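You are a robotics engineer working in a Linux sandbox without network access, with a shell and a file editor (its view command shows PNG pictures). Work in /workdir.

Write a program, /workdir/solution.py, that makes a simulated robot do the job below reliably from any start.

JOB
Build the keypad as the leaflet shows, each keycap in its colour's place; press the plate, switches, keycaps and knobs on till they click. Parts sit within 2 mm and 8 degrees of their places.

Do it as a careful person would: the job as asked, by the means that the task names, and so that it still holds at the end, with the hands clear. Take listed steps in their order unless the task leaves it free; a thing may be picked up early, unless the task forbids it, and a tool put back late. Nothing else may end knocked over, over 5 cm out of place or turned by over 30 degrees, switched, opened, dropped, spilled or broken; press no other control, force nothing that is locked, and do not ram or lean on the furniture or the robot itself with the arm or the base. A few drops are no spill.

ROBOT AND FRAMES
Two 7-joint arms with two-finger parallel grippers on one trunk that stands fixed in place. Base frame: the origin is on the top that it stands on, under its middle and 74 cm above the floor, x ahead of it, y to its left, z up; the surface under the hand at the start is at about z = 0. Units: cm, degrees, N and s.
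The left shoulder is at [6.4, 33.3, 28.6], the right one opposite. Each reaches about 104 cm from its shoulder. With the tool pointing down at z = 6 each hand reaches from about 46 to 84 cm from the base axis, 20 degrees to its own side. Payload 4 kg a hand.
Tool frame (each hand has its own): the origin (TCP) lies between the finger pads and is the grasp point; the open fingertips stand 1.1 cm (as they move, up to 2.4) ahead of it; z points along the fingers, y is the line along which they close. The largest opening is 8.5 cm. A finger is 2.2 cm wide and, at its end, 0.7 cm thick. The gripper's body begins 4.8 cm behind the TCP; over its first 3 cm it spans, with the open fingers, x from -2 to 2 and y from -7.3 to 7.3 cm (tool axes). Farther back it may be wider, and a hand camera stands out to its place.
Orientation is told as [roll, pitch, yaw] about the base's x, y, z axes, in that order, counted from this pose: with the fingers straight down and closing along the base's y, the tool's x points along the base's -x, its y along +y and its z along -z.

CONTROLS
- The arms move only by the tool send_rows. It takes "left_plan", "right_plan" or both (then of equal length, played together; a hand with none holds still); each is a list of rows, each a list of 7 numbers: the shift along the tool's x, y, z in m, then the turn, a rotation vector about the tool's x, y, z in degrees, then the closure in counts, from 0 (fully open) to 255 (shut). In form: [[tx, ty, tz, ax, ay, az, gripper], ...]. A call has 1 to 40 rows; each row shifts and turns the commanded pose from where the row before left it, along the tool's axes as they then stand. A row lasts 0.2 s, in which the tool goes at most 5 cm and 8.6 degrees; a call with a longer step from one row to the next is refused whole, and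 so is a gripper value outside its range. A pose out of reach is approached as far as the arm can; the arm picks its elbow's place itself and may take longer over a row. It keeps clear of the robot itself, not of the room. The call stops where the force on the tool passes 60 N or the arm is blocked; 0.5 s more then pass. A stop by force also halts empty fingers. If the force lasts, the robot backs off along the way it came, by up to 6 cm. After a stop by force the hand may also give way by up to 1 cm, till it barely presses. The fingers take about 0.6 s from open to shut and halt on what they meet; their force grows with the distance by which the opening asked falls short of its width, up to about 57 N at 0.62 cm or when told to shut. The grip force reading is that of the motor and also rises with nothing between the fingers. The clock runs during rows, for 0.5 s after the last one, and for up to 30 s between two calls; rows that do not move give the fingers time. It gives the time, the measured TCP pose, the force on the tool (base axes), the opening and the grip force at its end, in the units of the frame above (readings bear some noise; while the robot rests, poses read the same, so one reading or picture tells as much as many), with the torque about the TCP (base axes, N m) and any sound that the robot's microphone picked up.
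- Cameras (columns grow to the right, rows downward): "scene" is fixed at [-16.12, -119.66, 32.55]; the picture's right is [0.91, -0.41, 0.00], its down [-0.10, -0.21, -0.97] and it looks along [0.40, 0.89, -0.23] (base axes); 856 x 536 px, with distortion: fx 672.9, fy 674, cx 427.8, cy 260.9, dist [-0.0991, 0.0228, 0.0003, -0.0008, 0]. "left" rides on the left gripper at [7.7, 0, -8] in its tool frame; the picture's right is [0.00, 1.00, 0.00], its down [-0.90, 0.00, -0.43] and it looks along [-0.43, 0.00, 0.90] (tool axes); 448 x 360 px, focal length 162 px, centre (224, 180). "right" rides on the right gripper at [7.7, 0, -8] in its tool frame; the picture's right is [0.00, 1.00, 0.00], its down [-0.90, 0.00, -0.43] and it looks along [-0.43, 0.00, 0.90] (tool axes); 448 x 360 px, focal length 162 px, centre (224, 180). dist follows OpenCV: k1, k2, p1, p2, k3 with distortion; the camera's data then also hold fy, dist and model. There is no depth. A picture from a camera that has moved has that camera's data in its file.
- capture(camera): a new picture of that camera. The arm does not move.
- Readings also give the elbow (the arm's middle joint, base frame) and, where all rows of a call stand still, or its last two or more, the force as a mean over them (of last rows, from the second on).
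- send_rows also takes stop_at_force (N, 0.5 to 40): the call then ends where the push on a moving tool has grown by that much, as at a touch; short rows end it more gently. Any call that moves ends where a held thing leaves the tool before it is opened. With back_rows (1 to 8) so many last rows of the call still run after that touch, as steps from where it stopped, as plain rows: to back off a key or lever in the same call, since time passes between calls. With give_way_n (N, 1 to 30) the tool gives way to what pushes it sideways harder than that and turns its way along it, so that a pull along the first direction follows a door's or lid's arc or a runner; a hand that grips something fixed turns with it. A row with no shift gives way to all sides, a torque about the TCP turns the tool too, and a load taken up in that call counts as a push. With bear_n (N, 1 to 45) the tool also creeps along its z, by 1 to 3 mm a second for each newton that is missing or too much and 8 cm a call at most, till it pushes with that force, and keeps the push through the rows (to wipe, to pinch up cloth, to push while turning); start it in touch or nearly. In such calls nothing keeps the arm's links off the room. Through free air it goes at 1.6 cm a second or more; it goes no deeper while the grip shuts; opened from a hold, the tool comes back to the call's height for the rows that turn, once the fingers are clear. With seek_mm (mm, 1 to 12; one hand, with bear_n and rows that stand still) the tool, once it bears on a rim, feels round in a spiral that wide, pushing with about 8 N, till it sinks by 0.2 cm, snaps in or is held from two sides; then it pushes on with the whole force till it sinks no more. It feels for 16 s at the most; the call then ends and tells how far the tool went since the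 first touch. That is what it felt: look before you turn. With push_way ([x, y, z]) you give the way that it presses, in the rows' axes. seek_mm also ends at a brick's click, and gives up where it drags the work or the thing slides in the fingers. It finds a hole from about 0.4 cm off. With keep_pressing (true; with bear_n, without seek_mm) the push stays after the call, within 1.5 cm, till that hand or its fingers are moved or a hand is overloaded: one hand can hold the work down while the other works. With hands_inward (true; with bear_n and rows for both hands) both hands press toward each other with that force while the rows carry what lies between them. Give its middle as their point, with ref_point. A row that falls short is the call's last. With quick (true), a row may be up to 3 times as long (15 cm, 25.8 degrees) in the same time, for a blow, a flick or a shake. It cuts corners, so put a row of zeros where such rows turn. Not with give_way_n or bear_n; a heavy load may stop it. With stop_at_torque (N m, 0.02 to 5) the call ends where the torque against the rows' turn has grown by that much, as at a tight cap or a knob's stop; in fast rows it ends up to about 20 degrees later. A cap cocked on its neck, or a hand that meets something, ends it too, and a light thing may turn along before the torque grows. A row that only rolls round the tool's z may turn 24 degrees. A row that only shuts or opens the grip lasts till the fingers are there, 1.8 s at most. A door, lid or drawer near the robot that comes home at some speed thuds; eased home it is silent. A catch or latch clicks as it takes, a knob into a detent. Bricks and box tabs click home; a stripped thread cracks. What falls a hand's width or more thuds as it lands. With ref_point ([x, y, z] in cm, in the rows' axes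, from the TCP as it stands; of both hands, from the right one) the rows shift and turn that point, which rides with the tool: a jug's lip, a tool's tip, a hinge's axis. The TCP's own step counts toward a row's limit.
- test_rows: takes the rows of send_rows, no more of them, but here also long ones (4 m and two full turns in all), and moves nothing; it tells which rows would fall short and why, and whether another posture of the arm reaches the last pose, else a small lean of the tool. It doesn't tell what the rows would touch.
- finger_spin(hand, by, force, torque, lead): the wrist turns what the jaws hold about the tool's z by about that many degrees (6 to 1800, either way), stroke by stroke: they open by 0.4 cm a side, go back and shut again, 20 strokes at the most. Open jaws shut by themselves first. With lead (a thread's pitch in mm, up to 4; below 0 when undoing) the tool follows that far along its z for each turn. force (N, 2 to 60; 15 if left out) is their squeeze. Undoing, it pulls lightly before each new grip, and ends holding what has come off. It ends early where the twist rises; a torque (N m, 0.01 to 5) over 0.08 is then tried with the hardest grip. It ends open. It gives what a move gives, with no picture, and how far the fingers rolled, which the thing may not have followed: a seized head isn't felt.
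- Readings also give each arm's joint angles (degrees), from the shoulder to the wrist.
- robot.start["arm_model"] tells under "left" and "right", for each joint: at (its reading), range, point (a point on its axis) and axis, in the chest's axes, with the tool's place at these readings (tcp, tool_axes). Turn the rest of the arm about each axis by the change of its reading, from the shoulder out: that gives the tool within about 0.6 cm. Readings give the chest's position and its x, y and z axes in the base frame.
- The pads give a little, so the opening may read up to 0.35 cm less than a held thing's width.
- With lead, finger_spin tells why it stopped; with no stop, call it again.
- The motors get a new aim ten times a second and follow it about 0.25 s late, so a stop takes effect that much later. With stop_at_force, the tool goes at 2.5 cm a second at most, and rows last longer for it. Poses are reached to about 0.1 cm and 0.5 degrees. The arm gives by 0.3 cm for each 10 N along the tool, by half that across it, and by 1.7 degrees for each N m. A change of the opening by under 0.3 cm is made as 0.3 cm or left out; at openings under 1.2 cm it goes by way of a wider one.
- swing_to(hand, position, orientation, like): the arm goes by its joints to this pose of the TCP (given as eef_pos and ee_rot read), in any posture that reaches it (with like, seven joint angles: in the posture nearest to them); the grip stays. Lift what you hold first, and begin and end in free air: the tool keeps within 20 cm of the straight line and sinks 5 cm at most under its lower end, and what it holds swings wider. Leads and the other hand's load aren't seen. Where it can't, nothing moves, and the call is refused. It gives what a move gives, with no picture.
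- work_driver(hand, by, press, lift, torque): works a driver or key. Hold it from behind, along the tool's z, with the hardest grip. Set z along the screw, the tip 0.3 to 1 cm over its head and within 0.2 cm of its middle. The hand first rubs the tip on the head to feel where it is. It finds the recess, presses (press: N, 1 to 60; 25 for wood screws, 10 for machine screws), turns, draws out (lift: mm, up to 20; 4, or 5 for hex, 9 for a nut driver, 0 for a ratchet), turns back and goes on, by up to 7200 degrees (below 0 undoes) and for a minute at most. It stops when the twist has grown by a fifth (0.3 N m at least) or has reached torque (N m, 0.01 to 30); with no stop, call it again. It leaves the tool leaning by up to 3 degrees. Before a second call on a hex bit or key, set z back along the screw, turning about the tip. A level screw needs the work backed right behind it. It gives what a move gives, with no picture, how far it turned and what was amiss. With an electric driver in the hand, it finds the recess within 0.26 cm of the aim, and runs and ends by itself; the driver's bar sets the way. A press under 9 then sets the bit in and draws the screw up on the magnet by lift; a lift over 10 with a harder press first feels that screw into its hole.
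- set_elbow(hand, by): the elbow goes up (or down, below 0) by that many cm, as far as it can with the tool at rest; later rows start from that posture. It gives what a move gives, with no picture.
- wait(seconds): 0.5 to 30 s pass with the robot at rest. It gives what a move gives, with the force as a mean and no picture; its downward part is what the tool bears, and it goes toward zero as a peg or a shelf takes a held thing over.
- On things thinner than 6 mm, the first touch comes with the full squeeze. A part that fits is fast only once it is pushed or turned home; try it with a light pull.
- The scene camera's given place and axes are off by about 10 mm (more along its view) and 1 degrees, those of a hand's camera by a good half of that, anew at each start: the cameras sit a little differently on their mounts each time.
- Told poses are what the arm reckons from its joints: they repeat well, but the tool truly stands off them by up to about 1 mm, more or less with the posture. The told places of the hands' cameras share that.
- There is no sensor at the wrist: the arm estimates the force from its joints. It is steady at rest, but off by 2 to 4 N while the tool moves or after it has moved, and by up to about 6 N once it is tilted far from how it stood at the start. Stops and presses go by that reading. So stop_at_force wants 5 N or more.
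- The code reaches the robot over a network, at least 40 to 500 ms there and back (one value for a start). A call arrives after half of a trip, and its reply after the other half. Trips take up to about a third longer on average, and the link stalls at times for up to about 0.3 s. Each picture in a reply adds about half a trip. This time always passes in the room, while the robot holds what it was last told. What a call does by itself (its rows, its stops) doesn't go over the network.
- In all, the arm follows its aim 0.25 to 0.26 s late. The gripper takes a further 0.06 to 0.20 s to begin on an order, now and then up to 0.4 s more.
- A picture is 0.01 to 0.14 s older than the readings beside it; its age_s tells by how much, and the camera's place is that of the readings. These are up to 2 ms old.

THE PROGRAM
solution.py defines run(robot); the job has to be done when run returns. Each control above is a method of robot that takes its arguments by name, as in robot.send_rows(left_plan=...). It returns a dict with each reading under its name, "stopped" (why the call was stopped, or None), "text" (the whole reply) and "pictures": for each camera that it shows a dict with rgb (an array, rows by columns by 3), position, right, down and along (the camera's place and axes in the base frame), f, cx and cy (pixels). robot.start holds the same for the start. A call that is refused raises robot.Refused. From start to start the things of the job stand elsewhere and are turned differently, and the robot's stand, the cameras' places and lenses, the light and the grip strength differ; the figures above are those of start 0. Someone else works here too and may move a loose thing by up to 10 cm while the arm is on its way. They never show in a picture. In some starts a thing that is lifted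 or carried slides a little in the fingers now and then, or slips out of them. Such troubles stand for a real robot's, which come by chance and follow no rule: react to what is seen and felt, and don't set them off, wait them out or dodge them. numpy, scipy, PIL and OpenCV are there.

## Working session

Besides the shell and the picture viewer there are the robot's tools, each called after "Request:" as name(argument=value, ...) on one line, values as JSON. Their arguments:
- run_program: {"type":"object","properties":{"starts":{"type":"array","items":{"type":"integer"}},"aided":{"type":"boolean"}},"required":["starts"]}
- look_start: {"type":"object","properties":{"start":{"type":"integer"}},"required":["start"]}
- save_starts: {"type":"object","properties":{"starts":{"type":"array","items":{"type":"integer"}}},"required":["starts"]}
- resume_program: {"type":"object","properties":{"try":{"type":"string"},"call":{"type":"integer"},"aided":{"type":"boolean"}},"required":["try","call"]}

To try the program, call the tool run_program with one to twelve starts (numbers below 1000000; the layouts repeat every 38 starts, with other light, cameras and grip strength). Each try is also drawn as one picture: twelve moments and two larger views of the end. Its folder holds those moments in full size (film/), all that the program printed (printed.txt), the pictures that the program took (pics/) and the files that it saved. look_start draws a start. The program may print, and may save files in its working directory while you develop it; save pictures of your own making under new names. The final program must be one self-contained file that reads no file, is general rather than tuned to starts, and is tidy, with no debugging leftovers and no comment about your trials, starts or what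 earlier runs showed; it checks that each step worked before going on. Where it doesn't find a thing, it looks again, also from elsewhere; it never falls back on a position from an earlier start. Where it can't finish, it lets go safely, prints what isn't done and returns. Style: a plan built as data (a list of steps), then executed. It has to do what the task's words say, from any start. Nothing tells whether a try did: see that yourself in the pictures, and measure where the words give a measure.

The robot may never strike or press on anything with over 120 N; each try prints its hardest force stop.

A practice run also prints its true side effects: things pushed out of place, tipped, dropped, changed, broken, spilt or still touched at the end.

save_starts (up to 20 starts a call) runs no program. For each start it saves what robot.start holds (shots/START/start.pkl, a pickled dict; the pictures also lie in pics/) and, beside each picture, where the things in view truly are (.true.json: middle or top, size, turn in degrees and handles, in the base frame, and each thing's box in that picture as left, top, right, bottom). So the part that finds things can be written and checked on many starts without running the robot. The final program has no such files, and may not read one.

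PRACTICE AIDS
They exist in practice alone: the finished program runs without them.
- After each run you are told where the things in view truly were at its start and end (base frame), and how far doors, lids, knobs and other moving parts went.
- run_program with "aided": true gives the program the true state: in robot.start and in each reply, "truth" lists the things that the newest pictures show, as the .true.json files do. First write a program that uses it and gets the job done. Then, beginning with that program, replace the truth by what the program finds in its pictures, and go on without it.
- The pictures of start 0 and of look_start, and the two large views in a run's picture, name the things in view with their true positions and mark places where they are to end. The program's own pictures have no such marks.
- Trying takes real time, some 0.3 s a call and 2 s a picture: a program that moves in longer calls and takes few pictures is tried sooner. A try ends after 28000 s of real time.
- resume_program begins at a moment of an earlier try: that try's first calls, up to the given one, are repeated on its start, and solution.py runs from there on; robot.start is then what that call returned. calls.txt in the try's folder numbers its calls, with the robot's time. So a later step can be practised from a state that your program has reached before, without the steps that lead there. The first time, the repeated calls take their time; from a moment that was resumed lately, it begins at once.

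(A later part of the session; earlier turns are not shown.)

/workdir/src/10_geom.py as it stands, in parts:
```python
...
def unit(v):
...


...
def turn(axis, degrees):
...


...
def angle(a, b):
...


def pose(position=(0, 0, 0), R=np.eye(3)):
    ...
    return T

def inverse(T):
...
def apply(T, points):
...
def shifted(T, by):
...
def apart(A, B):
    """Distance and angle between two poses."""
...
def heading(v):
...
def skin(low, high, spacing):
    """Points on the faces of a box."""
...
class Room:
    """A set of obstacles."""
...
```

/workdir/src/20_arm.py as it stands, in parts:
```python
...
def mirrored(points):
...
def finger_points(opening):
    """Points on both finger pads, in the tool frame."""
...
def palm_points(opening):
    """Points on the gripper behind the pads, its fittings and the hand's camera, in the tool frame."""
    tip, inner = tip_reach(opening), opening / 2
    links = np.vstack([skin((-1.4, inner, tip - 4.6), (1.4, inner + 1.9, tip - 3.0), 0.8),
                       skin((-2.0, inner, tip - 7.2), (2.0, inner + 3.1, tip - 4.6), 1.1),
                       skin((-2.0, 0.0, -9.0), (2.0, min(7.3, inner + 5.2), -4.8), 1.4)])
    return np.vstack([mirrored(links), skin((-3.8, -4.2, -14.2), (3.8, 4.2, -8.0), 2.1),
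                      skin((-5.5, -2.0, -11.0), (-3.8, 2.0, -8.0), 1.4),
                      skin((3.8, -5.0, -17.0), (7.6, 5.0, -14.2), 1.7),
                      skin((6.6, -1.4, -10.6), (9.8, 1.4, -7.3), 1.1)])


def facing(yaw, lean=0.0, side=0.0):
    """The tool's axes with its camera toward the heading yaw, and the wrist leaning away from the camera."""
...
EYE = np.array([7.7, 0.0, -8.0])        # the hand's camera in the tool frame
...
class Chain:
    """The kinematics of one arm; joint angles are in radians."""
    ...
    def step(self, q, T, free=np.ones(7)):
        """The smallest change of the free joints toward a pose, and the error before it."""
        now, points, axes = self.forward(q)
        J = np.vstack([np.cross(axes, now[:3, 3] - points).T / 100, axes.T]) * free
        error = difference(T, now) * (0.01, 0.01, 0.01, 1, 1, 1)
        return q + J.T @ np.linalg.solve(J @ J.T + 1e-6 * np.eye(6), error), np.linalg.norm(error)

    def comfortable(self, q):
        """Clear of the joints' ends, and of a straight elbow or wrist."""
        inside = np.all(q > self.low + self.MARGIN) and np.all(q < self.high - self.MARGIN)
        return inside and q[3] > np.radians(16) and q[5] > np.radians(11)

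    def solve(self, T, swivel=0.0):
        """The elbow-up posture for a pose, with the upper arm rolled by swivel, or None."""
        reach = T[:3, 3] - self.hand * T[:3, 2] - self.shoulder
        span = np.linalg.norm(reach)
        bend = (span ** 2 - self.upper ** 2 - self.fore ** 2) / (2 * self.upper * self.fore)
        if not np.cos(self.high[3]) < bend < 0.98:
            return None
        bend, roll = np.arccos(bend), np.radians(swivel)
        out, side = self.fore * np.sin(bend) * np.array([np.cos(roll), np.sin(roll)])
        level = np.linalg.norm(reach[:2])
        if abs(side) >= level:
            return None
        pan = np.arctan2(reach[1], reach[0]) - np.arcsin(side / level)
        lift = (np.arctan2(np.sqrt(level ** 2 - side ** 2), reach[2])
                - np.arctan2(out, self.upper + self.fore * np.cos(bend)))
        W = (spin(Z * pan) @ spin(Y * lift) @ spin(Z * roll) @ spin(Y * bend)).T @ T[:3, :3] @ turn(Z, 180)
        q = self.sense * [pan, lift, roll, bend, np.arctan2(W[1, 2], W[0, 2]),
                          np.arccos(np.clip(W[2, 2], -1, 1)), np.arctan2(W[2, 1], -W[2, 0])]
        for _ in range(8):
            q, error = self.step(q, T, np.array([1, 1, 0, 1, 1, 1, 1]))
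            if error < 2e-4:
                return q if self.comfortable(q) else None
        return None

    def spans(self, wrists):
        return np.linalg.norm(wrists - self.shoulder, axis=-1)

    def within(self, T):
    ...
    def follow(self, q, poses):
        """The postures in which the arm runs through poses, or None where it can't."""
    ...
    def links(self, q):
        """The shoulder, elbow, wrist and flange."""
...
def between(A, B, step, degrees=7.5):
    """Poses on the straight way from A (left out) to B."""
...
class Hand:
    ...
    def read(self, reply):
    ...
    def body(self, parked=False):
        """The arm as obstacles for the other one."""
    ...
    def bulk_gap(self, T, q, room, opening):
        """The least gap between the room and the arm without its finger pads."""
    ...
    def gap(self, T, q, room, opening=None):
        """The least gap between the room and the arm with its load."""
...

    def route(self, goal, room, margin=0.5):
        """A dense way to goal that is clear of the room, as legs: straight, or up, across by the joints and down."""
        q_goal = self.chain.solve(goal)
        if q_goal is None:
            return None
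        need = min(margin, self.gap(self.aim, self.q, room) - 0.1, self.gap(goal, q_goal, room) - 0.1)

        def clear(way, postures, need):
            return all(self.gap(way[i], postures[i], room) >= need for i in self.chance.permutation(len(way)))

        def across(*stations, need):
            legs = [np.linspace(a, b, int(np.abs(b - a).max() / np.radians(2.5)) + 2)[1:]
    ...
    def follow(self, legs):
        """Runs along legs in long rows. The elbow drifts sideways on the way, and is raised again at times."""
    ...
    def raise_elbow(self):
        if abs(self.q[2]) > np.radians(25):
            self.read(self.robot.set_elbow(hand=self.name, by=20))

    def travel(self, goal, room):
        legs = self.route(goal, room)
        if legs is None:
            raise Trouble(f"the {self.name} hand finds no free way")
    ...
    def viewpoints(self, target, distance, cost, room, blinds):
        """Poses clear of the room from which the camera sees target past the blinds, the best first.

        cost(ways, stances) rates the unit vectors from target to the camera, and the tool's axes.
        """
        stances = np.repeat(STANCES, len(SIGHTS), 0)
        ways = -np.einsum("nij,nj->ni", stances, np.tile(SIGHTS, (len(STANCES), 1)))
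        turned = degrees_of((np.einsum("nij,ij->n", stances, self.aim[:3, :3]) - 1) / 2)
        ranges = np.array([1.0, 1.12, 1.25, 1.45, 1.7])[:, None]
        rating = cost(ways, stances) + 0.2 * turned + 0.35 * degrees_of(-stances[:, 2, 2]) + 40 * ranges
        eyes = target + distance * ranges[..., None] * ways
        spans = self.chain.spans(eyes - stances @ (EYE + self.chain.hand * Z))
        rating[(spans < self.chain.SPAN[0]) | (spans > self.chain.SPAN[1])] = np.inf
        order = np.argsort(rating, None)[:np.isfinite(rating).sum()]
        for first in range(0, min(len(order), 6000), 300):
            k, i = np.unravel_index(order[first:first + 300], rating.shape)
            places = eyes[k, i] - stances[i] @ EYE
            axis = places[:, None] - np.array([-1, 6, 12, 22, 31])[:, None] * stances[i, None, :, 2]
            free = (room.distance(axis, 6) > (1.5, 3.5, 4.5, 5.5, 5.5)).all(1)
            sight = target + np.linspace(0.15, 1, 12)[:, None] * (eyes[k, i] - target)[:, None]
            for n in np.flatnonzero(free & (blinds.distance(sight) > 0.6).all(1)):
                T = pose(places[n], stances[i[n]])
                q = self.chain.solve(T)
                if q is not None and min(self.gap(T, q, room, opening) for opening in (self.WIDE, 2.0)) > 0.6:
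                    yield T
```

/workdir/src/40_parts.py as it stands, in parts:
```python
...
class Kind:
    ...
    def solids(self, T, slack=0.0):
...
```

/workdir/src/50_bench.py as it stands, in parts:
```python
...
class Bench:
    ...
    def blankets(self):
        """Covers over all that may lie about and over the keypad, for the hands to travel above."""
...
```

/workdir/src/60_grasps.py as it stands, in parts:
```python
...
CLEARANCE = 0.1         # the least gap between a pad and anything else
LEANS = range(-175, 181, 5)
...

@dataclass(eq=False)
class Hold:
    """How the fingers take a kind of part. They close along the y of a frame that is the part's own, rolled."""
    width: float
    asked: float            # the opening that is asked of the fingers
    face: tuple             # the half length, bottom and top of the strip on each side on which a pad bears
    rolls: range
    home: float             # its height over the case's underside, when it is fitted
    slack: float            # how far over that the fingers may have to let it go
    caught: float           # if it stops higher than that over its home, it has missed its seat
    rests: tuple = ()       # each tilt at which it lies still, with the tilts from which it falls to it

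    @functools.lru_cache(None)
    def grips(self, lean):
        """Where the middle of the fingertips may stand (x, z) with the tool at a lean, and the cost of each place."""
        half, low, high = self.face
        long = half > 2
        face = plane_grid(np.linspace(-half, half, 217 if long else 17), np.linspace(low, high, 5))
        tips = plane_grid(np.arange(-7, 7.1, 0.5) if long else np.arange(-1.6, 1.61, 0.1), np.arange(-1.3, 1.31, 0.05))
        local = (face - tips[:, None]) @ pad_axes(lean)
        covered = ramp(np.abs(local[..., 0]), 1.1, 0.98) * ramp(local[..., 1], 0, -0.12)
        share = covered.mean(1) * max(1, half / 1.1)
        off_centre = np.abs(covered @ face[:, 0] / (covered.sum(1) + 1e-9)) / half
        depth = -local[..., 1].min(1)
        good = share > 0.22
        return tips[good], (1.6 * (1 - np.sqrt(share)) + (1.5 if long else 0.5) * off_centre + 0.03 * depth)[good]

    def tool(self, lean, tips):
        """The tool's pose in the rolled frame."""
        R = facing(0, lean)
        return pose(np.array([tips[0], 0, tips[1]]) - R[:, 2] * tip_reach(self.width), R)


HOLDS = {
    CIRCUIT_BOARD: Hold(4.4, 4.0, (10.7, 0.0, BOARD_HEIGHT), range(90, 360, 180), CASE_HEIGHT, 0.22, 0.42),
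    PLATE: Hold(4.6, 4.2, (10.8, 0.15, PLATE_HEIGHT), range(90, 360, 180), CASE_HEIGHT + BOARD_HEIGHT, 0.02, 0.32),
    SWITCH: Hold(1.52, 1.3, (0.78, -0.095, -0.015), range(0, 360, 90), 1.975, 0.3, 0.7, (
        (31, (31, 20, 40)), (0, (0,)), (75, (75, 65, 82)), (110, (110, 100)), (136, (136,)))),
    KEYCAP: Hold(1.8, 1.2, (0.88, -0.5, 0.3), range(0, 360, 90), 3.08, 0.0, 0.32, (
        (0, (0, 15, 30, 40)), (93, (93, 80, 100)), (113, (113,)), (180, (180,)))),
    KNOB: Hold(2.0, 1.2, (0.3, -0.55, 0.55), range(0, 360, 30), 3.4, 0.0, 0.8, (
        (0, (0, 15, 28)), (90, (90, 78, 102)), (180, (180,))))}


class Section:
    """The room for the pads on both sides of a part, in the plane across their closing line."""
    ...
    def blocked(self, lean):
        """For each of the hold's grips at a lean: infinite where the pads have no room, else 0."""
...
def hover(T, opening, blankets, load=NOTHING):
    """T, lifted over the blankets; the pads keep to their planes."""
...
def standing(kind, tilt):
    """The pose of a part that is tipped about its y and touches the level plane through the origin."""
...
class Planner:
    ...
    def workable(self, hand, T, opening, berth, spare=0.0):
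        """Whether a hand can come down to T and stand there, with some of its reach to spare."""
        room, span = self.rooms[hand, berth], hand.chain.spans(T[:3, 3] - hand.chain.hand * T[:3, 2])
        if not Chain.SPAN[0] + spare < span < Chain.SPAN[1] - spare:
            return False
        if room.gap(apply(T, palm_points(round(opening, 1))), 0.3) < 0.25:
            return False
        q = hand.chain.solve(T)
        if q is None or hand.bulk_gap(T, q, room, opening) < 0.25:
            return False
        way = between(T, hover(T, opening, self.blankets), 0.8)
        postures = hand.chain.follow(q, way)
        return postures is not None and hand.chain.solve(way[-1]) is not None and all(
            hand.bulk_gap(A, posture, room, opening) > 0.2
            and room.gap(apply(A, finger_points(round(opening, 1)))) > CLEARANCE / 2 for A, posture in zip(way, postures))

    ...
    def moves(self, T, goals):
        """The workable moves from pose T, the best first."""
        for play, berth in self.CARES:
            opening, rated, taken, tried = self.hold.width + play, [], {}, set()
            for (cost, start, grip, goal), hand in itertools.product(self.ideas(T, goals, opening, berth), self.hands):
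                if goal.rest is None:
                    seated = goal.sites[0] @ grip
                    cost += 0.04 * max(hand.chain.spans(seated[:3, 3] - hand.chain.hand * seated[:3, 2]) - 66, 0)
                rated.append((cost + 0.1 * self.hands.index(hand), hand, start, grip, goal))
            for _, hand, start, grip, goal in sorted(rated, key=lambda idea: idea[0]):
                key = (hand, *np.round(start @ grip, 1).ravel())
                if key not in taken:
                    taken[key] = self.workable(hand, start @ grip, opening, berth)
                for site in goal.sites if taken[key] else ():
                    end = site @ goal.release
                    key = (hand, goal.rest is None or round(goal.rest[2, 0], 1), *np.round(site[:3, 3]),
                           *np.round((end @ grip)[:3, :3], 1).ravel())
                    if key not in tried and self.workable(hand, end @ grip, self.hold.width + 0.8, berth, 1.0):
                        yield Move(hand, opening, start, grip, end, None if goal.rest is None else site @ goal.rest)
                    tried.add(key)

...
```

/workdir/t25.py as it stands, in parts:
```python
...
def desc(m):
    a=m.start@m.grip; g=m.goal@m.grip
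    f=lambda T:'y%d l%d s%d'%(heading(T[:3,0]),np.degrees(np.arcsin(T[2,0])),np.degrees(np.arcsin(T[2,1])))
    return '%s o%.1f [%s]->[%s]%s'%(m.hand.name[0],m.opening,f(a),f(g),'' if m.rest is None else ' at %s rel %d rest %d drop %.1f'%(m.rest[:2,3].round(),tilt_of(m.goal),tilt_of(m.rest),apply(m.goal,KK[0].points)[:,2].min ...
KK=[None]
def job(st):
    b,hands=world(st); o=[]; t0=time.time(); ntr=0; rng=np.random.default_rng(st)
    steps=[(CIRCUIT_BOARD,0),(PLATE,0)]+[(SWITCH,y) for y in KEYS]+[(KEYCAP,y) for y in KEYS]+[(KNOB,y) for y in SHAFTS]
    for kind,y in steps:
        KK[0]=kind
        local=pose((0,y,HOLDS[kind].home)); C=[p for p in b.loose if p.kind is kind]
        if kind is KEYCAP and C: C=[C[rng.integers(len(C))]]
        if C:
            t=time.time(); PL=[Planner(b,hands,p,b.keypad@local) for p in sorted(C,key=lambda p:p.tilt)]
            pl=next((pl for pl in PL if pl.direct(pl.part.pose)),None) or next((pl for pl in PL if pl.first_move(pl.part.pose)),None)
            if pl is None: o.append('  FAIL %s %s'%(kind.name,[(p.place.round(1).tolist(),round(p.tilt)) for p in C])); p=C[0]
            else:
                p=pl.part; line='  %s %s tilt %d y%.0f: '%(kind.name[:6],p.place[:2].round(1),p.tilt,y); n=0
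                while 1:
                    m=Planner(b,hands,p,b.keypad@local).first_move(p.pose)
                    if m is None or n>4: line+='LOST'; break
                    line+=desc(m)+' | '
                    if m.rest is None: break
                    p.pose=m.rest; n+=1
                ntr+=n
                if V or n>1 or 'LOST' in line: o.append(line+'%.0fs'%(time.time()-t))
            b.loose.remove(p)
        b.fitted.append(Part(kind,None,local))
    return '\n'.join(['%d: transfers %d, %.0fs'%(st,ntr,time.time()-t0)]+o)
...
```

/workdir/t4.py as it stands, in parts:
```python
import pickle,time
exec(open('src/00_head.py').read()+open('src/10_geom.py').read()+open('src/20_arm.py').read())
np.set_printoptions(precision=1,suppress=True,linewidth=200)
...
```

```bash
cd /workdir && python3 - <<'E'
s=open('src/20_arm.py').read()
s=s.replace('''    def solve(self, T, swivel=0.0):
        """The elbow-up posture for a pose, with the upper arm rolled by swivel, or None."""
''','''    def solve(self, T):
        """A comfortable posture for a pose, or None. Near the end of the hand's roll the elbow swings aside to help."""
        q = self.posture(T, 0)
        if q is not None and abs(q[6]) > self.high[6] - self.MARGIN[6]:
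            q = min((self.posture(T, swivel) for swivel in (16, -16)), key=lambda q: np.inf if q is None else abs(q[6]))
        return q if q is not None and self.comfortable(q) else None

    def posture(self, T, swivel):
        """The elbow-up posture for a pose, with the upper arm rolled by swivel, or None."""
''')
s=s.replace('''                return q if self.comfortable(q) else None
        return None

    def spans(self, wrists):
        return np.linalg.norm(wrists - self.shoulder, axis=-1)
''','''                return q
        return None

    def span(self, T):
        return np.linalg.norm(T[:3, 3] - self.hand * T[:3, 2] - self.shoulder)
''')
s=s.replace('''        spans = self.chain.spans(eyes - stances @ (EYE + self.chain.hand * Z))''','''        spans = np.linalg.norm(eyes - stances @ (EYE + self.chain.hand * Z) - self.chain.shoulder, axis=-1)''')
s=s.replace('''        if abs(self.q[2]) > np.radians(25):
            self.read(self.robot.set_elbow(hand=self.name, by=20))

    def travel(self, goal, room):
        legs = self.route(goal, room)
''','''        q = self.chain.solve(self.pose)
        if abs(self.q[2] - (0 if q is None else q[2])) > np.radians(22):
            rise = 20 if q is None else self.chain.links(q)[1][2] - self.chain.links(self.q)[1][2]
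            if rise > 0.5:
                self.read(self.robot.set_elbow(hand=self.name, by=float(min(rise, 20))))

    def travel(self, goal, room, q_goal=None):
        legs = self.route(goal, room, q_goal)
''')
s=s.replace('''    def route(self, goal, room, margin=0.5):''','''    def route(self, goal, room, q_goal=None, margin=0.5):''')
s=s.replace('''        q_goal = self.chain.solve(goal)
        if q_goal is None:''','''        q_goal = self.chain.solve(goal) if q_goal is None else q_goal
        if q_goal is None:''')
open('src/20_arm.py','w').write(s)
s=open('src/60_grasps.py').read()
s=s.replace('''        room, span = self.rooms[hand, berth], hand.chain.spans(T[:3, 3] - hand.chain.hand * T[:3, 2])
        if not Chain.SPAN[0] + spare < span < Chain.SPAN[1] - spare:''','''        room = self.rooms[hand, berth]
        if not Chain.SPAN[0] + spare < hand.chain.span(T) < Chain.SPAN[1] - spare:''')
s=s.replace('''                    seated = goal.sites[0] @ grip
                    cost += 0.04 * max(hand.chain.spans(seated[:3, 3] - hand.chain.hand * seated[:3, 2]) - 66, 0)''','''                    cost += 0.04 * max(hand.chain.span(goal.sites[0] @ grip) - 66, 0)''')
open('src/60_grasps.py','w').write(s)
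E
export OMP_NUM_THREADS=1 OPENBLAS_NUM_THREADS=1; time timeout 560 ./py t25.py v 0 5
```

```text
0: transfers 1, 18s
  circui [ 31.3 -30.4] tilt 0 y0: r o5.5 [y89 l20 s0]->[y89 l20 s0] | 1s
  plate [ 31.3 -55.6] tilt 0 y0: r o5.7 [y89 l20 s0]->[y89 l20 s0] | 1s
  switch [22.6 -8.4] tilt 0 y5: l o2.6 [y-70 l9 s0]->[y-90 l10 s0] | 1s
  switch [ 18.9 -29.4] tilt 0 y3: l o2.6 [y118 l10 s0]->[y-90 l10 s0] | 1s
  switch [ 33.1 -15.6] tilt 0 y1: l o2.6 [y-19 l10 s0]->[y-90 l10 s0] | 1s
  switch [ 26.3 -18.1] tilt 0 y-1: r o2.6 [y-160 l20 s0]->[y89 l20 s0] | 0s
  keycap [ 16.7 -73.8] tilt 0 y5: r o2.9 [y12 l29 s0]->[y89 l29 s0] | 1s
  keycap [ 28.3 -41. ] tilt 0 y3: l o2.9 [y-111 l14 s0]->[y-90 l14 s0] | 1s
  keycap [ 27.2 -66.4] tilt 0 y1: r o2.9 [y-36 l25 s0]->[y89 l25 s0] | 1s
  keycap [ 16.5 -49.7] tilt 0 y-1: r o2.9 [y111 l20 s0]->[y89 l20 s0] | 1s
  keycap [ 14.2 -68. ] tilt 93 y-3: r o2.9 [y-74 l-3 s0]->[y90 l60 s0] at [ 30. -56.] rel 29 rest 0 drop 0.0 | r o2.9 [y89 l20 s0]->[y89 l20 s0] | 3s
  keycap [ 16.6 -45.6] tilt 0 y-5: r o2.9 [y161 l20 s0]->[y89 l20 s0] | 1s
  knob [32.2 -9.3] tilt 0 y8: r o3.1 [y76 l25 s0]->[y119 l25 s0] | 2s
  FAIL knob [([23.9, -76.8, 1.0], 90)]
5: transfers 3, 31s
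  circui [ 31.3 -30.4] tilt 0 y0: r o5.5 [y89 l20 s0]->[y89 l20 s0] | 2s
  plate [ 31.3 -55.6] tilt 0 y0: r o5.7 [y89 l20 s0]->[y89 l20 s0] | 1s
  switch [ 28.7 -15.4] tilt 0 y5: l o2.6 [y-29 l10 s0]->[y-90 l10 s0] | 1s
  switch [ 26.3 -22. ] tilt 0 y3: l o2.6 [y162 l10 s0]->[y-90 l10 s0] | 0s
  switch [28.4 -9.3] tilt 0 y1: l o2.6 [y66 l10 s0]->[y-90 l10 s0] | 0s
  switch [ 26.9 -42. ] tilt 0 y-1: r o2.6 [y-176 l20 s0]->[y89 l20 s0] | 0s
  switch [ 37.4 -15. ] tilt 107 y-3: r o2.6 [y180 l1 s0]->[y90 l-30 s0] at [ 32. -16.] rel 75 rest 75 drop 0.0 | r o2.6 [y-90 l-30 s0]->[y89 l45 s0] | 3s
  switch [ 10.2 -25.3] tilt 136 y-5: l o2.1 [y104 l-18 s0]->[y90 l-18 s0] at [ 28. -29.] rel 136 rest 136 drop -0.0 | r o2.6 [y-90 l-36 s0]->[y-90 l59 s0] at [ 28. -29.] rel 39 rest 30 drop -0.0 | l o2.6 [y-90 l-5 s0]->[y-90 l25 s0] | 9s
  keycap [ 27.2 -54.4] tilt 0 y5: r o2.9 [y70 l29 s0]->[y89 l29 s0] | 1s
  keycap [ 27.1 -33.9] tilt 0 y3: l o2.9 [y-28 l14 s0]->[y-90 l14 s0] | 1s
  keycap [ 16.8 -68.3] tilt 0 y1: r o2.9 [y119 l20 s0]->[y89 l20 s0] | 1s
  keycap [ 25.2 -69.8] tilt 0 y-1: r o2.9 [y-91 l19 s0]->[y89 l20 s0] | 1s
  FAIL keycap [([27.1, -77.0, 0.6], 0)]
  keycap [ 18.6 -74.7] tilt 0 y-5: r o2.9 [y-116 l10 s0]->[y89 l10 s0] | 1s
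  knob [ 33.  -76.3] tilt 0 y8: r o3.1 [y-106 l25 s0]->[y119 l25 s0] | 2s
  knob [ 14.7 -40.4] tilt 32 y-8: r o3.1 [y0 l-22 s-15]->[y59 l5 s0] | 3s
real	0m31.531s
user	0m47.562s
sys	0m0.761s
```

```bash
cd /workdir && python3 - <<'E'
s=open('src/20_arm.py').read()
a=s.index('    links = np.vstack([skin((-1.4, inner, tip - 4.6)'); b=s.index('    return np.vstack([mirrored(links)')
s=s[:a]+'''    pivot, joint = np.array([0, 3.06, -8.3]), np.array([0, inner + 2.52, tip - 5.1])
    knuckle = pivot + turn(X, -48.8) @ unit(joint - pivot) * 3.18 @ turn(X, 7.4)
    bars = [np.linspace(a, b, 7)[:, None] + skin((-1.4, -0.45, -0.45), (1.4, 0.45, 0.45), 1.4)
            for a, b in ((pivot, knuckle), (knuckle, joint), (joint, np.array([0, inner + 0.7, tip - 3.3])))]
    links = np.vstack([*np.vstack(bars), skin((-2.0, inner, -8.0), (2.0, inner + 1.4, tip - 3.8), 1.0)])
'''+s[b:]
s=s.replace("turn(X, -48.8) @ unit(joint - pivot) * 3.18 @ turn(X, 7.4)","3.18 * turn(X, -56.2) @ unit(joint - pivot)")
open('src/20_arm.py','w').write(s)

s=open('src/60_grasps.py').read()
s=s.replace('''    home: float             # its height over the case's underside, when it is fitted
    slack: float            # how far over that the fingers may have to let it go
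    caught: float           # if it stops higher than that over its home, it has missed its seat
    rests: tuple = ()       # each tilt at which it lies still, with the tilts from which it falls to it
''','''    home: float = 0.0       # its height over the case's underside, when it is fitted
    slack: float = 0.0      # how far over that the fingers may have to let it go
    caught: float = 0.0     # if it stops higher than that over its home, it has missed its seat
    rests: tuple = ()       # each tilt at which it lies still, with the tilts from which it falls to it
''')
s=s.replace('''        (0, (0, 15, 28)), (90, (90, 78, 102)), (180, (180,))))}
''','''        (0, (0, 15, 28)), (90, (90, 78, 102)), (180, (180,))))}
ANYHOW = Hold(1.2, 0.8, (0.6, -0.3, 0.4), range(0, 360, 15))        # in a level frame, however a small part lies
''')
a=s.index('@dataclass(eq=False)\nclass Goal:')
s=s[:a]+'''@dataclass(eq=False)
class Goal:
    """Where the rolled frame may be let go: in the pose release on any of the sites. It then falls to the pose rest."""
    sites: list
    release: np.ndarray
    rest: np.ndarray            # None in the keypad
    section: Section
    costs: dict                 # of each lean that it allows


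@dataclass
class Move:
    """A way to take a part and to bring it somewhere."""
    hand: Hand
    hold: Hold
    opening: float
    start: np.ndarray           # the part's pose, rolled to suit its goal
    grip: np.ndarray            # the tool's pose in the part's frame
    goal: np.ndarray
    rest: np.ndarray            # the pose in which it then lies; None in the keypad


class Planner:
    """Finds the moves that bring a loose part to its place in the keypad, by way of the bench where it has to."""

    CARES = ((1.05, 0.3), (0.6, 0.03))      # how much wider than a part the fingers open, and the berth of loose things

    def __init__(self, bench, hands, part, home):
        """hands are in the order of preference."""
        self.bench, self.hands, self.part, self.home, self.hold = bench, hands, part, home, HOLDS[part.kind]
        self.blankets = Room(bench.blankets())
        self.rooms = {(hand, berth): Room(bench.solids(part, berth) + other.body(parked=True))
                      for hand, other in (hands, hands[::-1]) for _, berth in self.CARES}
        self.budget = 30        # of poses on the bench from which to plan on

    def workable(self, hand, T, opening, berth, spare=0.0):
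        """Whether a hand can come down to T and stand there, with some of its reach to spare."""
        room, opening = self.rooms[hand, berth], round(opening, 1)
        if not Chain.SPAN[0] + spare < hand.chain.span(T) < Chain.SPAN[1] - spare:
            return False
        if room.gap(apply(T, palm_points(opening)), 0.3) < 0.25:
            return False
        q = hand.chain.solve(T)
        if q is None or hand.bulk_gap(T, q, room, opening) < 0.25:
            return False
        way = between(T, hover(T, opening, self.blankets), 0.8)
        postures = hand.chain.follow(q, way)
        return postures is not None and hand.chain.solve(way[-1]) is not None and all(
            hand.bulk_gap(A, posture, room, opening) > 0.2 and room.gap(apply(A, finger_points(opening))) > CLEARANCE / 2
            for A, posture in zip(way, postures))

    @functools.cached_property
    def seats(self):
        """The goals in the keypad. The camera is on the upper side, so that it looks down along the part."""
        hold, room = self.hold, self.rooms[self.hands[0], self.CARES[1][1]]
        if isinstance(self.part.kind, Slab):
            costs = {lean: 0.025 * abs(lean) for lean in range(-10, 31, 5)}
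        else:
            costs = {lean: 0.012 * abs(lean - 22) for lean in range(0, 41, 5)}
        sites = [self.home @ pose(R=turn(Z, roll)) for roll in (range(0, 360, 30) if self.part.kind is KNOB else (90, 270))]
        return [Goal([site], np.eye(4), None, Section(shifted(site, Z * (hold.slack + CLEARANCE)), hold,
                                                      hold.width + 0.8, room), costs) for site in sites]

    @functools.cached_property
    def sites(self):
        """Level frames on free spots of the kit's board; first those in which the hand leans along the board."""
        spots = sorted(self.bench.spots(self.part), key=lambda spot: np.linalg.norm(spot - self.part.place))
        return [pose(spot, self.bench.kit[:3, :3] @ turn(Z, yaw)) for yaws in (
            (90, 270), (60, 120, 240, 300), (0, 180, 30, 150, 210, 330)) for spot in spots for yaw in yaws]

    def stage(self, hold, release, rest, tilt, cost):
        """A goal on the kit's board, with the rolled frame tipped by tilt."""
        slants = {lean: (lean - tilt + 180) % 360 - 180 for lean in LEANS}
        return Goal(self.sites, release, rest, Section(release, hold, 3.0, Room([self.bench.top])),
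                    {lean: cost + 0.004 * abs(slant) for lean, slant in slants.items() if -40 <= slant <= 60})

    @functools.cached_property
    def stages(self):
        """The goals on the kit's board; the more upright the part comes to lie, the better."""
        kind, goals = self.part.kind, []
        for (rest, tilts), sign, drop in itertools.product(self.hold.rests, (1, -1), (0.0, 0.2, 0.4)):
            goals += [self.stage(self.hold, shifted(standing(kind, sign * tilt), drop * Z), standing(kind, sign * rest),
                                 sign * tilt, 1.5 * (rest > 40) + 1.5 * (rest > 100) + 1.2 * drop + 0.008 * abs(tilt - rest))
                      for tilt in tilts if sign > 0 or 0 < tilt < 180]
        return goals

    def ideas(self, T, goals, play, berth):
        """The grips on the part in pose T that leave the pads room there and at a goal, with their costs."""
        hold = goals[0].section.hold
        if hold is ANYHOW:
            T, own = pose(T[:3, 3]), pose(R=T[:3, :3])
        else:
            T, own = T @ pose(R=turn(Z, heading(T[2, :2]) if self.part.kind is KNOB else 0)), None
        for roll in hold.rolls:
            frame = T @ pose(R=turn(Z, roll))
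            if abs(frame[2, 1]) > 0.75:
                continue
            inner = np.eye(4) if own is None else pose(R=turn(Z, -roll)) @ own
            opening = play + max(hold.width, 2 * np.abs(apply(inner, self.part.kind.points)[:, 1]).max() * (own is not None))
            section = Section(frame, hold, opening, self.rooms[self.hands[0], berth])
            for lean in LEANS:
                slant = angle(frame[:3, :3] @ facing(0, lean)[:, 2], -Z)
                for goal in [goal for goal in goals if lean in goal.costs] if slant < 64 else ():
                    tips, costs = hold.grips(lean)
                    costs = costs + section.blocked(lean) + goal.section.blocked(lean)
                    if np.isfinite(costs).any():
                        grip = hold.tool(lean, tips[costs.argmin()])
                        failed = sum(np.all(np.less(apart(frame @ grip, old), (3, 20))) for old in self.part.failures)
                        cost = costs.min() + goal.costs[lean] + 0.004 * slant + 0.6 * failed + 0.3 * opening
                        yield cost, opening, frame, inner, grip, goal

    def moves(self, T, goals):
        """The workable moves from pose T, the best first."""
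        for play, berth in self.CARES:
            rated, takes, tried = [], {}, set()
            for (cost, *idea, grip, goal), hand in itertools.product(self.ideas(T, goals, play, berth), self.hands):
                if goal.rest is None:
                    cost += 0.04 * max(hand.chain.span(goal.sites[0] @ grip) - 66, 0)
                rated.append((cost + 0.1 * self.hands.index(hand), hand, *idea, grip, goal))
            for _, hand, opening, frame, inner, grip, goal in sorted(rated, key=lambda idea: idea[0]):
                key = (hand, *np.round(frame @ grip, 1).ravel())
                if key not in takes:
                    takes[key] = self.workable(hand, frame @ grip, opening, berth)
                for site in goal.sites if takes[key] else ():
                    end, rest = site @ goal.release, None if goal.rest is None else site @ goal.rest @ inner
                    key = (hand, rest is None or round(rest[2, 2], 1), *np.round(site[:3, 3]),
                           *np.round((end @ grip)[:3, :3], 1).ravel())
                    if key not in tried and self.workable(hand, end @ grip, opening - play + 0.8, berth, 1.0):
                        yield Move(hand, goal.section.hold, opening, frame @ inner, inverse(inner) @ grip, end @ inner, rest)
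                    tried.add(key)

    def direct(self, T):
        return next(self.moves(T, self.seats), None)

    def detours(self, T):
        """The moves onto the kit's board: by the part's faces, else however the fingers can get at it."""
        yield from self.moves(T, self.stages)
        level = pose(Z * (T[2, 3] - apply(T, self.part.kind.points)[:, 2].min() + 0.1))
        yield from self.moves(T, [self.stage(ANYHOW, level, shifted(level, -0.1 * Z), 0, 0)])

    def first_move(self, T, depth=3):
        """The first move of a whole way from pose T into the keypad, or None."""
        move, hopeless = self.direct(T), []
        if move or not depth or isinstance(self.part.kind, Slab):
            return move
        for move in self.detours(T):
            if any(np.all(np.less(apart(move.rest, other), (1, 10))) for other in hopeless):
                continue
            self.budget -= 1
            if self.first_move(move.rest, 0 if move.rest[2, 2] > 0.7 else depth - 1):
                return move
            hopeless.append(move.rest)
            if self.budget <= 0:
                break
        return None
'''
s=s.replace("KNOB: Hold(2.0, 1.2, (0.3, -0.55, 0.55), range(0, 360, 30)","KNOB: Hold(2.0, 1.2, (0.3, -0.55, 0.55), range(0, 360, 15)")
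open('src/60_grasps.py','w').write(s)
E
sed -i "s|    return '%s o%.1f \[%s\]->\[%s\]%s'%(m.hand.name\[0\]|    return '%s o%.1f [%s]->[%s]%s'%(m.hand.name[0]+'*'*(m.hold is ANYHOW)|; s|if V or n>1 or 'LOST' in line|if V or n>1 or 'LOST' in line or '*' in line or time.time()-t>15|" t25.py
export OMP_NUM_THREADS=1 OPENBLAS_NUM_THREADS=1; time timeout 570 ./py t25.py q
```

```text
0: transfers 2, 48s
  knob [ 23.9 -76.8] tilt 90 y-8: r* o2.8 [y-90 l0 s0]->[y89 l0 s0] at [ 26. -71.] rel 90 rest 90 drop 0.1 | r o3.0 [y-179 l-49 s0]->[y59 l39 s0] | 23s
1: transfers 8, 75s
  switch [29.7 -8.9] tilt 107 y-5: r o2.6 [y177 l-3 s0]->[y90 l-35 s0] at [ 28. -14.] rel 75 rest 75 drop 0.0 | r o2.6 [y-90 l0 s0]->[y-90 l44 s0] at [ 32. -17.] rel 30 rest 30 drop -0.0 | r o2.6 [y-90 l-20 s0]->[y89 l10 s0] | 9s
  keycap [ 13.5 -57. ] tilt 180 y-1: r o2.9 [y-119 l-20 s0]->[y90 l59 s0] at [ 30. -56.] rel 100 rest 93 drop 0.0 | r o2.9 [y90 l-3 s0]->[y90 l50 s0] at [ 30. -56.] rel 39 rest 0 drop 0.0 | r o2.9 [y89 l20 s0]->[y89 l20 s0] | 9s
  knob [33.1 -9.9] tilt 90 y-8: r o3.0 [y-2 l-4 s15]->[y90 l57 s0] at [ 32. -16.] rel 27 rest 0 drop 0.0 | r o3.0 [y89 l20 s0]->[y89 l20 s0] | 16s
2: transfers 8, 74s
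  switch [ 15.1 -31.8] tilt 107 y-1: l* o2.9 [y0 l-15 s0]->[y89 l-15 s0] at [ 30. -30.] rel 107 rest 107 drop 0.1 | r o2.6 [y34 l-6 s0]->[y-90 l59 s0] at [ 30. -30.] rel 39 rest 30 drop -0.0 | l o2.6 [y-90 l-5 s0]->[y-90 l25 s0] | 15s
  switch [ 38.  -21.2] tilt 136 y-5: r* o3.0 [y-90 l14 s0]->[y89 l14 s0] at [ 32. -16.] rel 136 rest 136 drop 0.1 | l o2.6 [y-161 l-36 s0]->[y-90 l59 s0] at [ 28. -19.] rel 39 rest 30 drop -0.0 | r o2.6 [y-90 l4 s0]->[y89 l35 s0] | 14s
  keycap [ 31.9 -77.5] tilt 180 y-1: r o2.9 [y91 l-20 s0]->[y90 l59 s0] at [ 32. -54.] rel 100 rest 93 drop 0.0 | r o2.9 [y90 l-3 s0]->[y90 l50 s0] at [ 32. -54.] rel 39 rest 0 drop 0.0 | r o2.9 [y89 l20 s0]->[y89 l20 s0] | 9s
  knob [ 15. -53.] tilt 90 y-8: r o3.0 [y-179 l45 s0]->[y-90 l-16 s0] at [ 18. -63.] rel 27 rest 0 drop 0.0 | r o3.0 [y-15 l20 s0]->[y89 l20 s0] | 17s
3: transfers 4, 43s
  keycap [ 13.2 -56. ] tilt 180 y3: r o2.9 [y22 l-20 s0]->[y90 l59 s0] at [ 30. -56.] rel 100 rest 93 drop 0.0 | r o2.9 [y90 l-3 s0]->[y90 l50 s0] at [ 30. -56.] rel 39 rest 0 drop 0.0 | r o2.9 [y89 l25 s0]->[y89 l25 s0] | 10s
  keycap [ 17.2 -76. ] tilt 45 y-3: r* o3.6 [y89 l0 s0]->[y89 l0 s0] at [ 18. -72.] rel 45 rest 45 drop 0.1 | r o2.9 [y-21 l-21 s0]->[y89 l25 s0] | 12s
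4: transfers 4, 53s
  keycap [ 27.1 -76.7] tilt 0 y-1: r* o3.5 [y-90 l0 s0]->[y90 l0 s0] at [ 29. -71.] rel 0 rest 0 drop 0.1 | r o2.9 [y40 l19 s0]->[y89 l20 s0] | 13s
5: transfers 5, 51s
  switch [ 37.4 -15. ] tilt 107 y-3: r o2.6 [y180 l1 s0]->[y90 l-30 s0] at [ 32. -16.] rel 75 rest 75 drop 0.0 | r o2.6 [y-90 l-45 s0]->[y90 l-1 s0] at [ 32. -16.] rel 30 rest 30 drop -0.0 | r o2.6 [y89 l-16 s0]->[y89 l14 s0] | 10s
  switch [ 10.2 -25.3] tilt 136 y-5: l o2.6 [y104 l-18 s0]->[y90 l-18 s0] at [ 28. -29.] rel 136 rest 136 drop -0.0 | r o2.6 [y-90 l-36 s0]->[y-90 l59 s0] at [ 32. -30.] rel 39 rest 30 drop -0.0 | r o2.6 [y-90 l-20 s0]->[y89 l10 s0] | 10s
  keycap [ 27.1 -77. ] tilt 0 y-3: r* o3.5 [y-90 l0 s0]->[y90 l0 s0] at [ 24. -72.] rel 0 rest 0 drop 0.1 | r o2.9 [y57 l20 s0]->[y89 l20 s0] | 14s
6: transfers 4, 42s
  switch [ 37.4 -18. ] tilt 107 y-3: r* o2.8 [y74 l0 s0]->[y89 l0 s0] at [ 32. -16.] rel 107 rest 107 drop 0.1 | r o2.6 [y64 l-6 s0]->[y90 l59 s0] at [ 28. -19.] rel 39 rest 30 drop -0.0 | r o2.6 [y89 l-16 s0]->[y89 l14 s0] | 14s
  switch [ 14.  -35.6] tilt 107 y-5: r o2.6 [y-169 l38 s0]->[y90 l9 s0] at [ 32. -44.] rel 136 rest 136 drop 0.0 | r o2.6 [y90 l-36 s0]->[y90 l59 s0] at [ 30. -56.] rel 39 rest 30 drop -0.0 | r o2.6 [y89 l-20 s0]->[y89 l10 s0] | 9s
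7: transfers 1, 23s
8: transfers 7, 82s
  switch [ 13.2 -22.1] tilt 107 y1: l o2.6 [y21 l1 s0]->[y90 l-30 s0] at [ 28. -20.] rel 75 rest 75 drop 0.0 | r o2.6 [y-90 l10 s0]->[y90 l54 s0] at [ 28. -20.] rel 30 rest 30 drop -0.0 | l o2.6 [y89 l-20 s0]->[y-90 l10 s0] | 18s
  switch [ 13.9 -50.1] tilt 118 y-3: r o2.6 [y-156 l32 s0]->[y90 l13 s0] at [ 18. -60.] rel 136 rest 136 drop 0.0 | r o2.6 [y90 l-1 s0]->[y90 l59 s0] at [ 22. -59.] rel 75 rest 75 drop 0.0 | r o2.6 [y90 l0 s0]->[y90 l44 s0] at [ 22. -59.] rel 30 rest 30 drop -0.0 | r o2.6 [y90 l-1 s0]->[y89 l29 s0] | 23s
  FAIL switch [([36.1, -20.2, 0.8], 31)]
9: transfers 1, 30s
  switch [ 14.6 -21.2] tilt 53 y-5: l* o2.8 [y-15 l0 s0]->[y89 l0 s0] at [ 28. -19.] rel 53 rest 53 drop 0.1 | r o2.6 [y5 l-13 s0]->[y89 l39 s0] | 8s
10: transfers 3, 30s
11: transfers 5, 49s
  switch [ 13.1 -41.9] tilt 118 y-5: r o2.6 [y-172 l36 s0]->[y90 l18 s0] at [ 18. -58.] rel 136 rest 136 drop 0.0 | l o2.6 [y90 l-36 s0]->[y-90 l59 s0] at [ 31. -56.] rel 39 rest 30 drop -0.0 | r o2.6 [y-90 l-20 s0]->[y89 l10 s0] | 10s
  keycap [ 14.7 -76.6] tilt 180 y5: r o2.9 [y47 l-29 s0]->[y90 l50 s0] at [ 21. -62.] rel 100 rest 93 drop 0.0 | r o2.9 [y90 l-3 s0]->[y90 l50 s0] at [ 21. -62.] rel 39 rest 0 drop 0.0 | r o2.9 [y89 l29 s0]->[y89 l29 s0] | 8s
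  keycap [ 22.6 -76.3] tilt 0 y-5: r* o3.5 [y90 l0 s0]->[y90 l0 s0] at [ 18. -71.] rel 0 rest 0 drop 0.1 | r o2.9 [y147 l10 s0]->[y89 l10 s0] | 13s
12: transfers 3, 36s
  keycap [ 26.7 -76.8] tilt 93 y-3: r* o2.3 [y105 l-9 s0]->[y89 l-9 s0] at [ 26. -71.] rel 93 rest 93 drop 0.1 | r o2.9 [y1 l-3 s0]->[y-90 l50 s0] at [ 30. -71.] rel 39 rest 0 drop 0.0 | r o2.9 [y-90 l20 s0]->[y89 l20 s0] | 13s
13: transfers 6, 61s
  switch [ 14.6 -28. ] tilt 118 y-5: r o2.6 [y136 l41 s0]->[y-90 l23 s0] at [ 30. -30.] rel 136 rest 136 drop 0.0 | r o2.6 [y-90 l-36 s0]->[y-90 l59 s0] at [ 30. -30.] rel 39 rest 30 drop -0.0 | r o2.6 [y-90 l-20 s0]->[y89 l10 s0] | 9s
  keycap [ 37.4 -69.2] tilt 180 y5: r o2.9 [y174 l-20 s0]->[y90 l59 s0] at [ 30. -56.] rel 100 rest 93 drop 0.0 | r o2.9 [y90 l-3 s0]->[y90 l50 s0] at [ 30. -56.] rel 39 rest 0 drop 0.0 | r o2.9 [y89 l29 s0]->[y89 l29 s0] | 9s
  keycap [ 32.  -76.3] tilt 0 y-1: r* o3.5 [y90 l0 s0]->[y90 l0 s0] at [ 26. -72.] rel 0 rest 0 drop 0.1 | r o2.9 [y136 l20 s0]->[y89 l20 s0] | 14s
  knob [28.7 -8.8] tilt 90 y-8: r o3.0 [y-86 l-14 s0]->[y-90 l60 s0] at [ 30. -30.] rel 14 rest 0 drop 0.0 | r o3.0 [y-90 l20 s0]->[y89 l20 s0] | 15s
14: transfers 2, 36s
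  switch [ 14.8 -30.3] tilt 30 y-3: l* o2.8 [y0 l-14 s0]->[y89 l-14 s0] at [ 30. -30.] rel 30 rest 30 drop 0.1 | l o2.6 [y173 l-10 s0]->[y-90 l20 s0] | 14s
15: transfers 3, 34s
  switch [ 14.8 -34.4] tilt 118 y-5: l* o2.9 [y0 l-14 s0]->[y89 l-14 s0] at [ 30. -30.] rel 118 rest 118 drop 0.1 | l o2.6 [y-162 l-18 s0]->[y-90 l59 s0] at [ 30. -30.] rel 39 rest 30 drop -0.0 | r o2.6 [y-90 l-20 s0]->[y89 l10 s0] | 12s
16: transfers 7, 57s
  keycap [ 13.3 -58.7] tilt 180 y5: r o2.9 [y-100 l-20 s0]->[y90 l59 s0] at [ 18. -58.] rel 100 rest 93 drop 0.0 | r o2.9 [y90 l2 s0]->[y90 l55 s0] at [ 18. -58.] rel 39 rest 0 drop 0.0 | r o2.9 [y89 l29 s0]->[y89 l29 s0] | 8s
  keycap [ 32.7 -78.1] tilt 180 y-5: r o2.9 [y17 l-10 s0]->[y-90 l56 s0] at [ 32. -69.] rel 113 rest 113 drop 0.0 | r o2.9 [y-90 l-13 s0]->[y-90 l59 s0] at [ 28. -71.] rel 39 rest 0 drop 0.0 | r o2.9 [y-90 l10 s0]->[y89 l10 s0] | 8s
  knob [ 14.8 -72.1] tilt 90 y-8: r o3.0 [y87 l-4 s15]->[y-90 l57 s0] at [ 30. -71.] rel 27 rest 0 drop 0.0 | r o3.0 [y-90 l20 s0]->[y89 l20 s0] | 15s
17: transfers 3, 32s
  keycap [ 13.3 -52.4] tilt 180 y-1: r o2.9 [y-105 l-20 s0]->[y90 l59 s0] at [ 30. -56.] rel 100 rest 93 drop 0.0 | r o2.9 [y90 l-3 s0]->[y90 l50 s0] at [ 30. -56.] rel 39 rest 0 drop 0.0 | r o2.9 [y89 l20 s0]->[y89 l20 s0] | 9s
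18: transfers 3, 40s
  keycap [ 13.6 -53.2] tilt 180 y-1: r o2.9 [y-89 l-20 s0]->[y90 l59 s0] at [ 26. -59.] rel 100 rest 93 drop 0.0 | r o2.9 [y90 l-3 s0]->[y90 l50 s0] at [ 26. -59.] rel 39 rest 0 drop 0.0 | r o2.9 [y89 l20 s0]->[y89 l20 s0] | 9s
  knob [ 36.3 -16.6] tilt 90 y-8: r o3.0 [y179 l-20 s0]->[y-90 l41 s0] at [ 32. -16.] rel 27 rest 0 drop 0.0 | r o3.0 [y-90 l20 s0]->[y89 l20 s0] | 15s
19: transfers 12, 92s
  switch [ 14.8 -47.3] tilt 30 y3: r* o2.9 [y-165 l44 s0]->[y89 l44 s0] at [ 18. -60.] rel 30 rest 30 drop 0.1 | r o2.6 [y-14 l0 s0]->[y89 l29 s0] | 16s
  switch [ 14.6 -19.4] tilt 136 y-3: l o2.6 [y-176 l-1 s0]->[y-90 l59 s0] at [ 30. -30.] rel 75 rest 75 drop 0.0 | r o2.6 [y-90 l-45 s0]->[y90 l-1 s0] at [ 28. -19.] rel 30 rest 30 drop -0.0 | r o2.6 [y89 l-16 s0]->[y89 l14 s0] | 10s
  switch [ 14.2 -25.4] tilt 136 y-5: r o2.6 [y-119 l28 s0]->[y-90 l28 s0] at [ 28. -27.] rel 136 rest 136 drop 0.0 | r o2.6 [y-90 l-36 s0]->[y-90 l59 s0] at [ 30. -30.] rel 39 rest 30 drop -0.0 | r o2.6 [y-90 l-20 s0]->[y89 l10 s0] | 10s
  keycap [ 22.2 -76.8] tilt 0 y5: r* o3.5 [y-90 l0 s0]->[y90 l0 s0] at [ 24. -71.] rel 0 rest 0 drop 0.1 | r o2.9 [y-129 l29 s0]->[y89 l29 s0] | 14s
  keycap [ 13.2 -56.2] tilt 180 y3: r o2.9 [y5 l-20 s0]->[y90 l59 s0] at [ 30. -43.] rel 100 rest 93 drop 0.0 | r o2.9 [y90 l2 s0]->[y90 l55 s0] at [ 30. -43.] rel 39 rest 0 drop 0.0 | l o2.9 [y-90 l14 s0]->[y-90 l14 s0] | 9s
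  keycap [ 14.  -71.2] tilt 113 y1: r o2.9 [y103 l-3 s0]->[y90 l16 s0] at [ 18. -66.] rel 93 rest 93 drop 0.0 | r o2.9 [y90 l-3 s0]->[y90 l50 s0] at [ 18. -60.] rel 39 rest 0 drop 0.0 | r o2.9 [y89 l25 s0]->[y89 l25 s0] | 9s
20: transfers 5, 40s
  switch [ 12.4 -29.8] tilt 107 y-1: r o2.6 [y-125 l43 s0]->[y-90 l13 s0] at [ 30. -30.] rel 136 rest 136 drop 0.0 | r o2.6 [y-90 l-36 s0]->[y-90 l59 s0] at [ 30. -30.] rel 39 rest 30 drop -0.0 | l o2.6 [y-90 l-5 s0]->[y-90 l25 s0] | 10s
  keycap [ 38.2 -67. ] tilt 180 y5: r o2.9 [y-117 l-20 s0]->[y90 l59 s0] at [ 30. -56.] rel 100 rest 93 drop 0.0 | r o2.9 [y90 l-3 s0]->[y90 l50 s0] at [ 30. -56.] rel 39 rest 0 drop 0.0 | r o2.9 [y89 l29 s0]->[y89 l29 s0] | 9s
21: transfers 2, 33s
22: transfers 2, 28s
  keycap [ 13.2 -44. ] tilt 180 y3: r o2.9 [y92 l60 s0]->[y-90 l-19 s0] at [ 28. -40.] rel 100 rest 93 drop 0.0 | r o2.9 [y-90 l58 s0]->[y90 l-5 s0] at [ 32. -42.] rel 29 rest 0 drop -0.0 | l o2.9 [y-90 l14 s0]->[y-90 l14 s0] | 9s
23: transfers 0, 19s
real	9m30.016s
user	0m0.010s
sys	0m0.002s
```

```bash
cd /workdir && ls runs/016_start5/pics | head -8; ls runs/016_start5/pics | wc -l; head -c 600 runs/016_start5/pics/$(ls runs/016_start5/pics | grep json | sed -n 5p); echo; sed -n 1,6p runs/016_start5/calls.txt; du -sh runs; df -h /workdir | tail -1; grep -h "stopped in" runs/01*/printed.txt | cut -c60-400 | sort | uniq | head -5
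```

```text
000_left.json
000_left.png
000_right.json
000_right.png
000_scene.json
000_scene.png
009_right.json
009_right.png
136
{"position": [32.4, -75.0, 19.7], "right": [0.001, -1.0, 0.0013], "down": [-0.9042, -0.0004, 0.4272], "along": [-0.4272, -0.0016, -0.9042], "f": 161.7, "cx": 224.0, "cy": 180.0, "age_s": 0.031}
1 4.9 s send_rows
2 9.7 s send_rows
3 10.6 s set_elbow
4 13.8 s send_rows
5 14.7 s set_elbow
6 18.6 s send_rows
809M	runs
/dev/vda        252G  2.3G   79G   3% /
.81 g 56.9 | stopped in row 11 (right hand): the force on the tool changed by as much as was asked; the commanded pose now lies on the row's line, as far along as the tool got
w 1.48 g 16.4 | stopped in row 15 (left hand): the force on the tool changed by as much as was asked; the commanded pose now lies on the row's line, as far along as the tool got
w 1.96 g 56.6 | stopped in row 32 (left hand): the force on the tool changed by as much as was asked; the commanded pose now lies on the row's line, as far along as the tool got
w 4.59 g 54.8 | the right tool went since the first touch: [0.02, 0.06, -0.48] / stopped in row 3 (right hand): it sank and bears again, or is held from two sides; the commanded pose is now the measured one
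```

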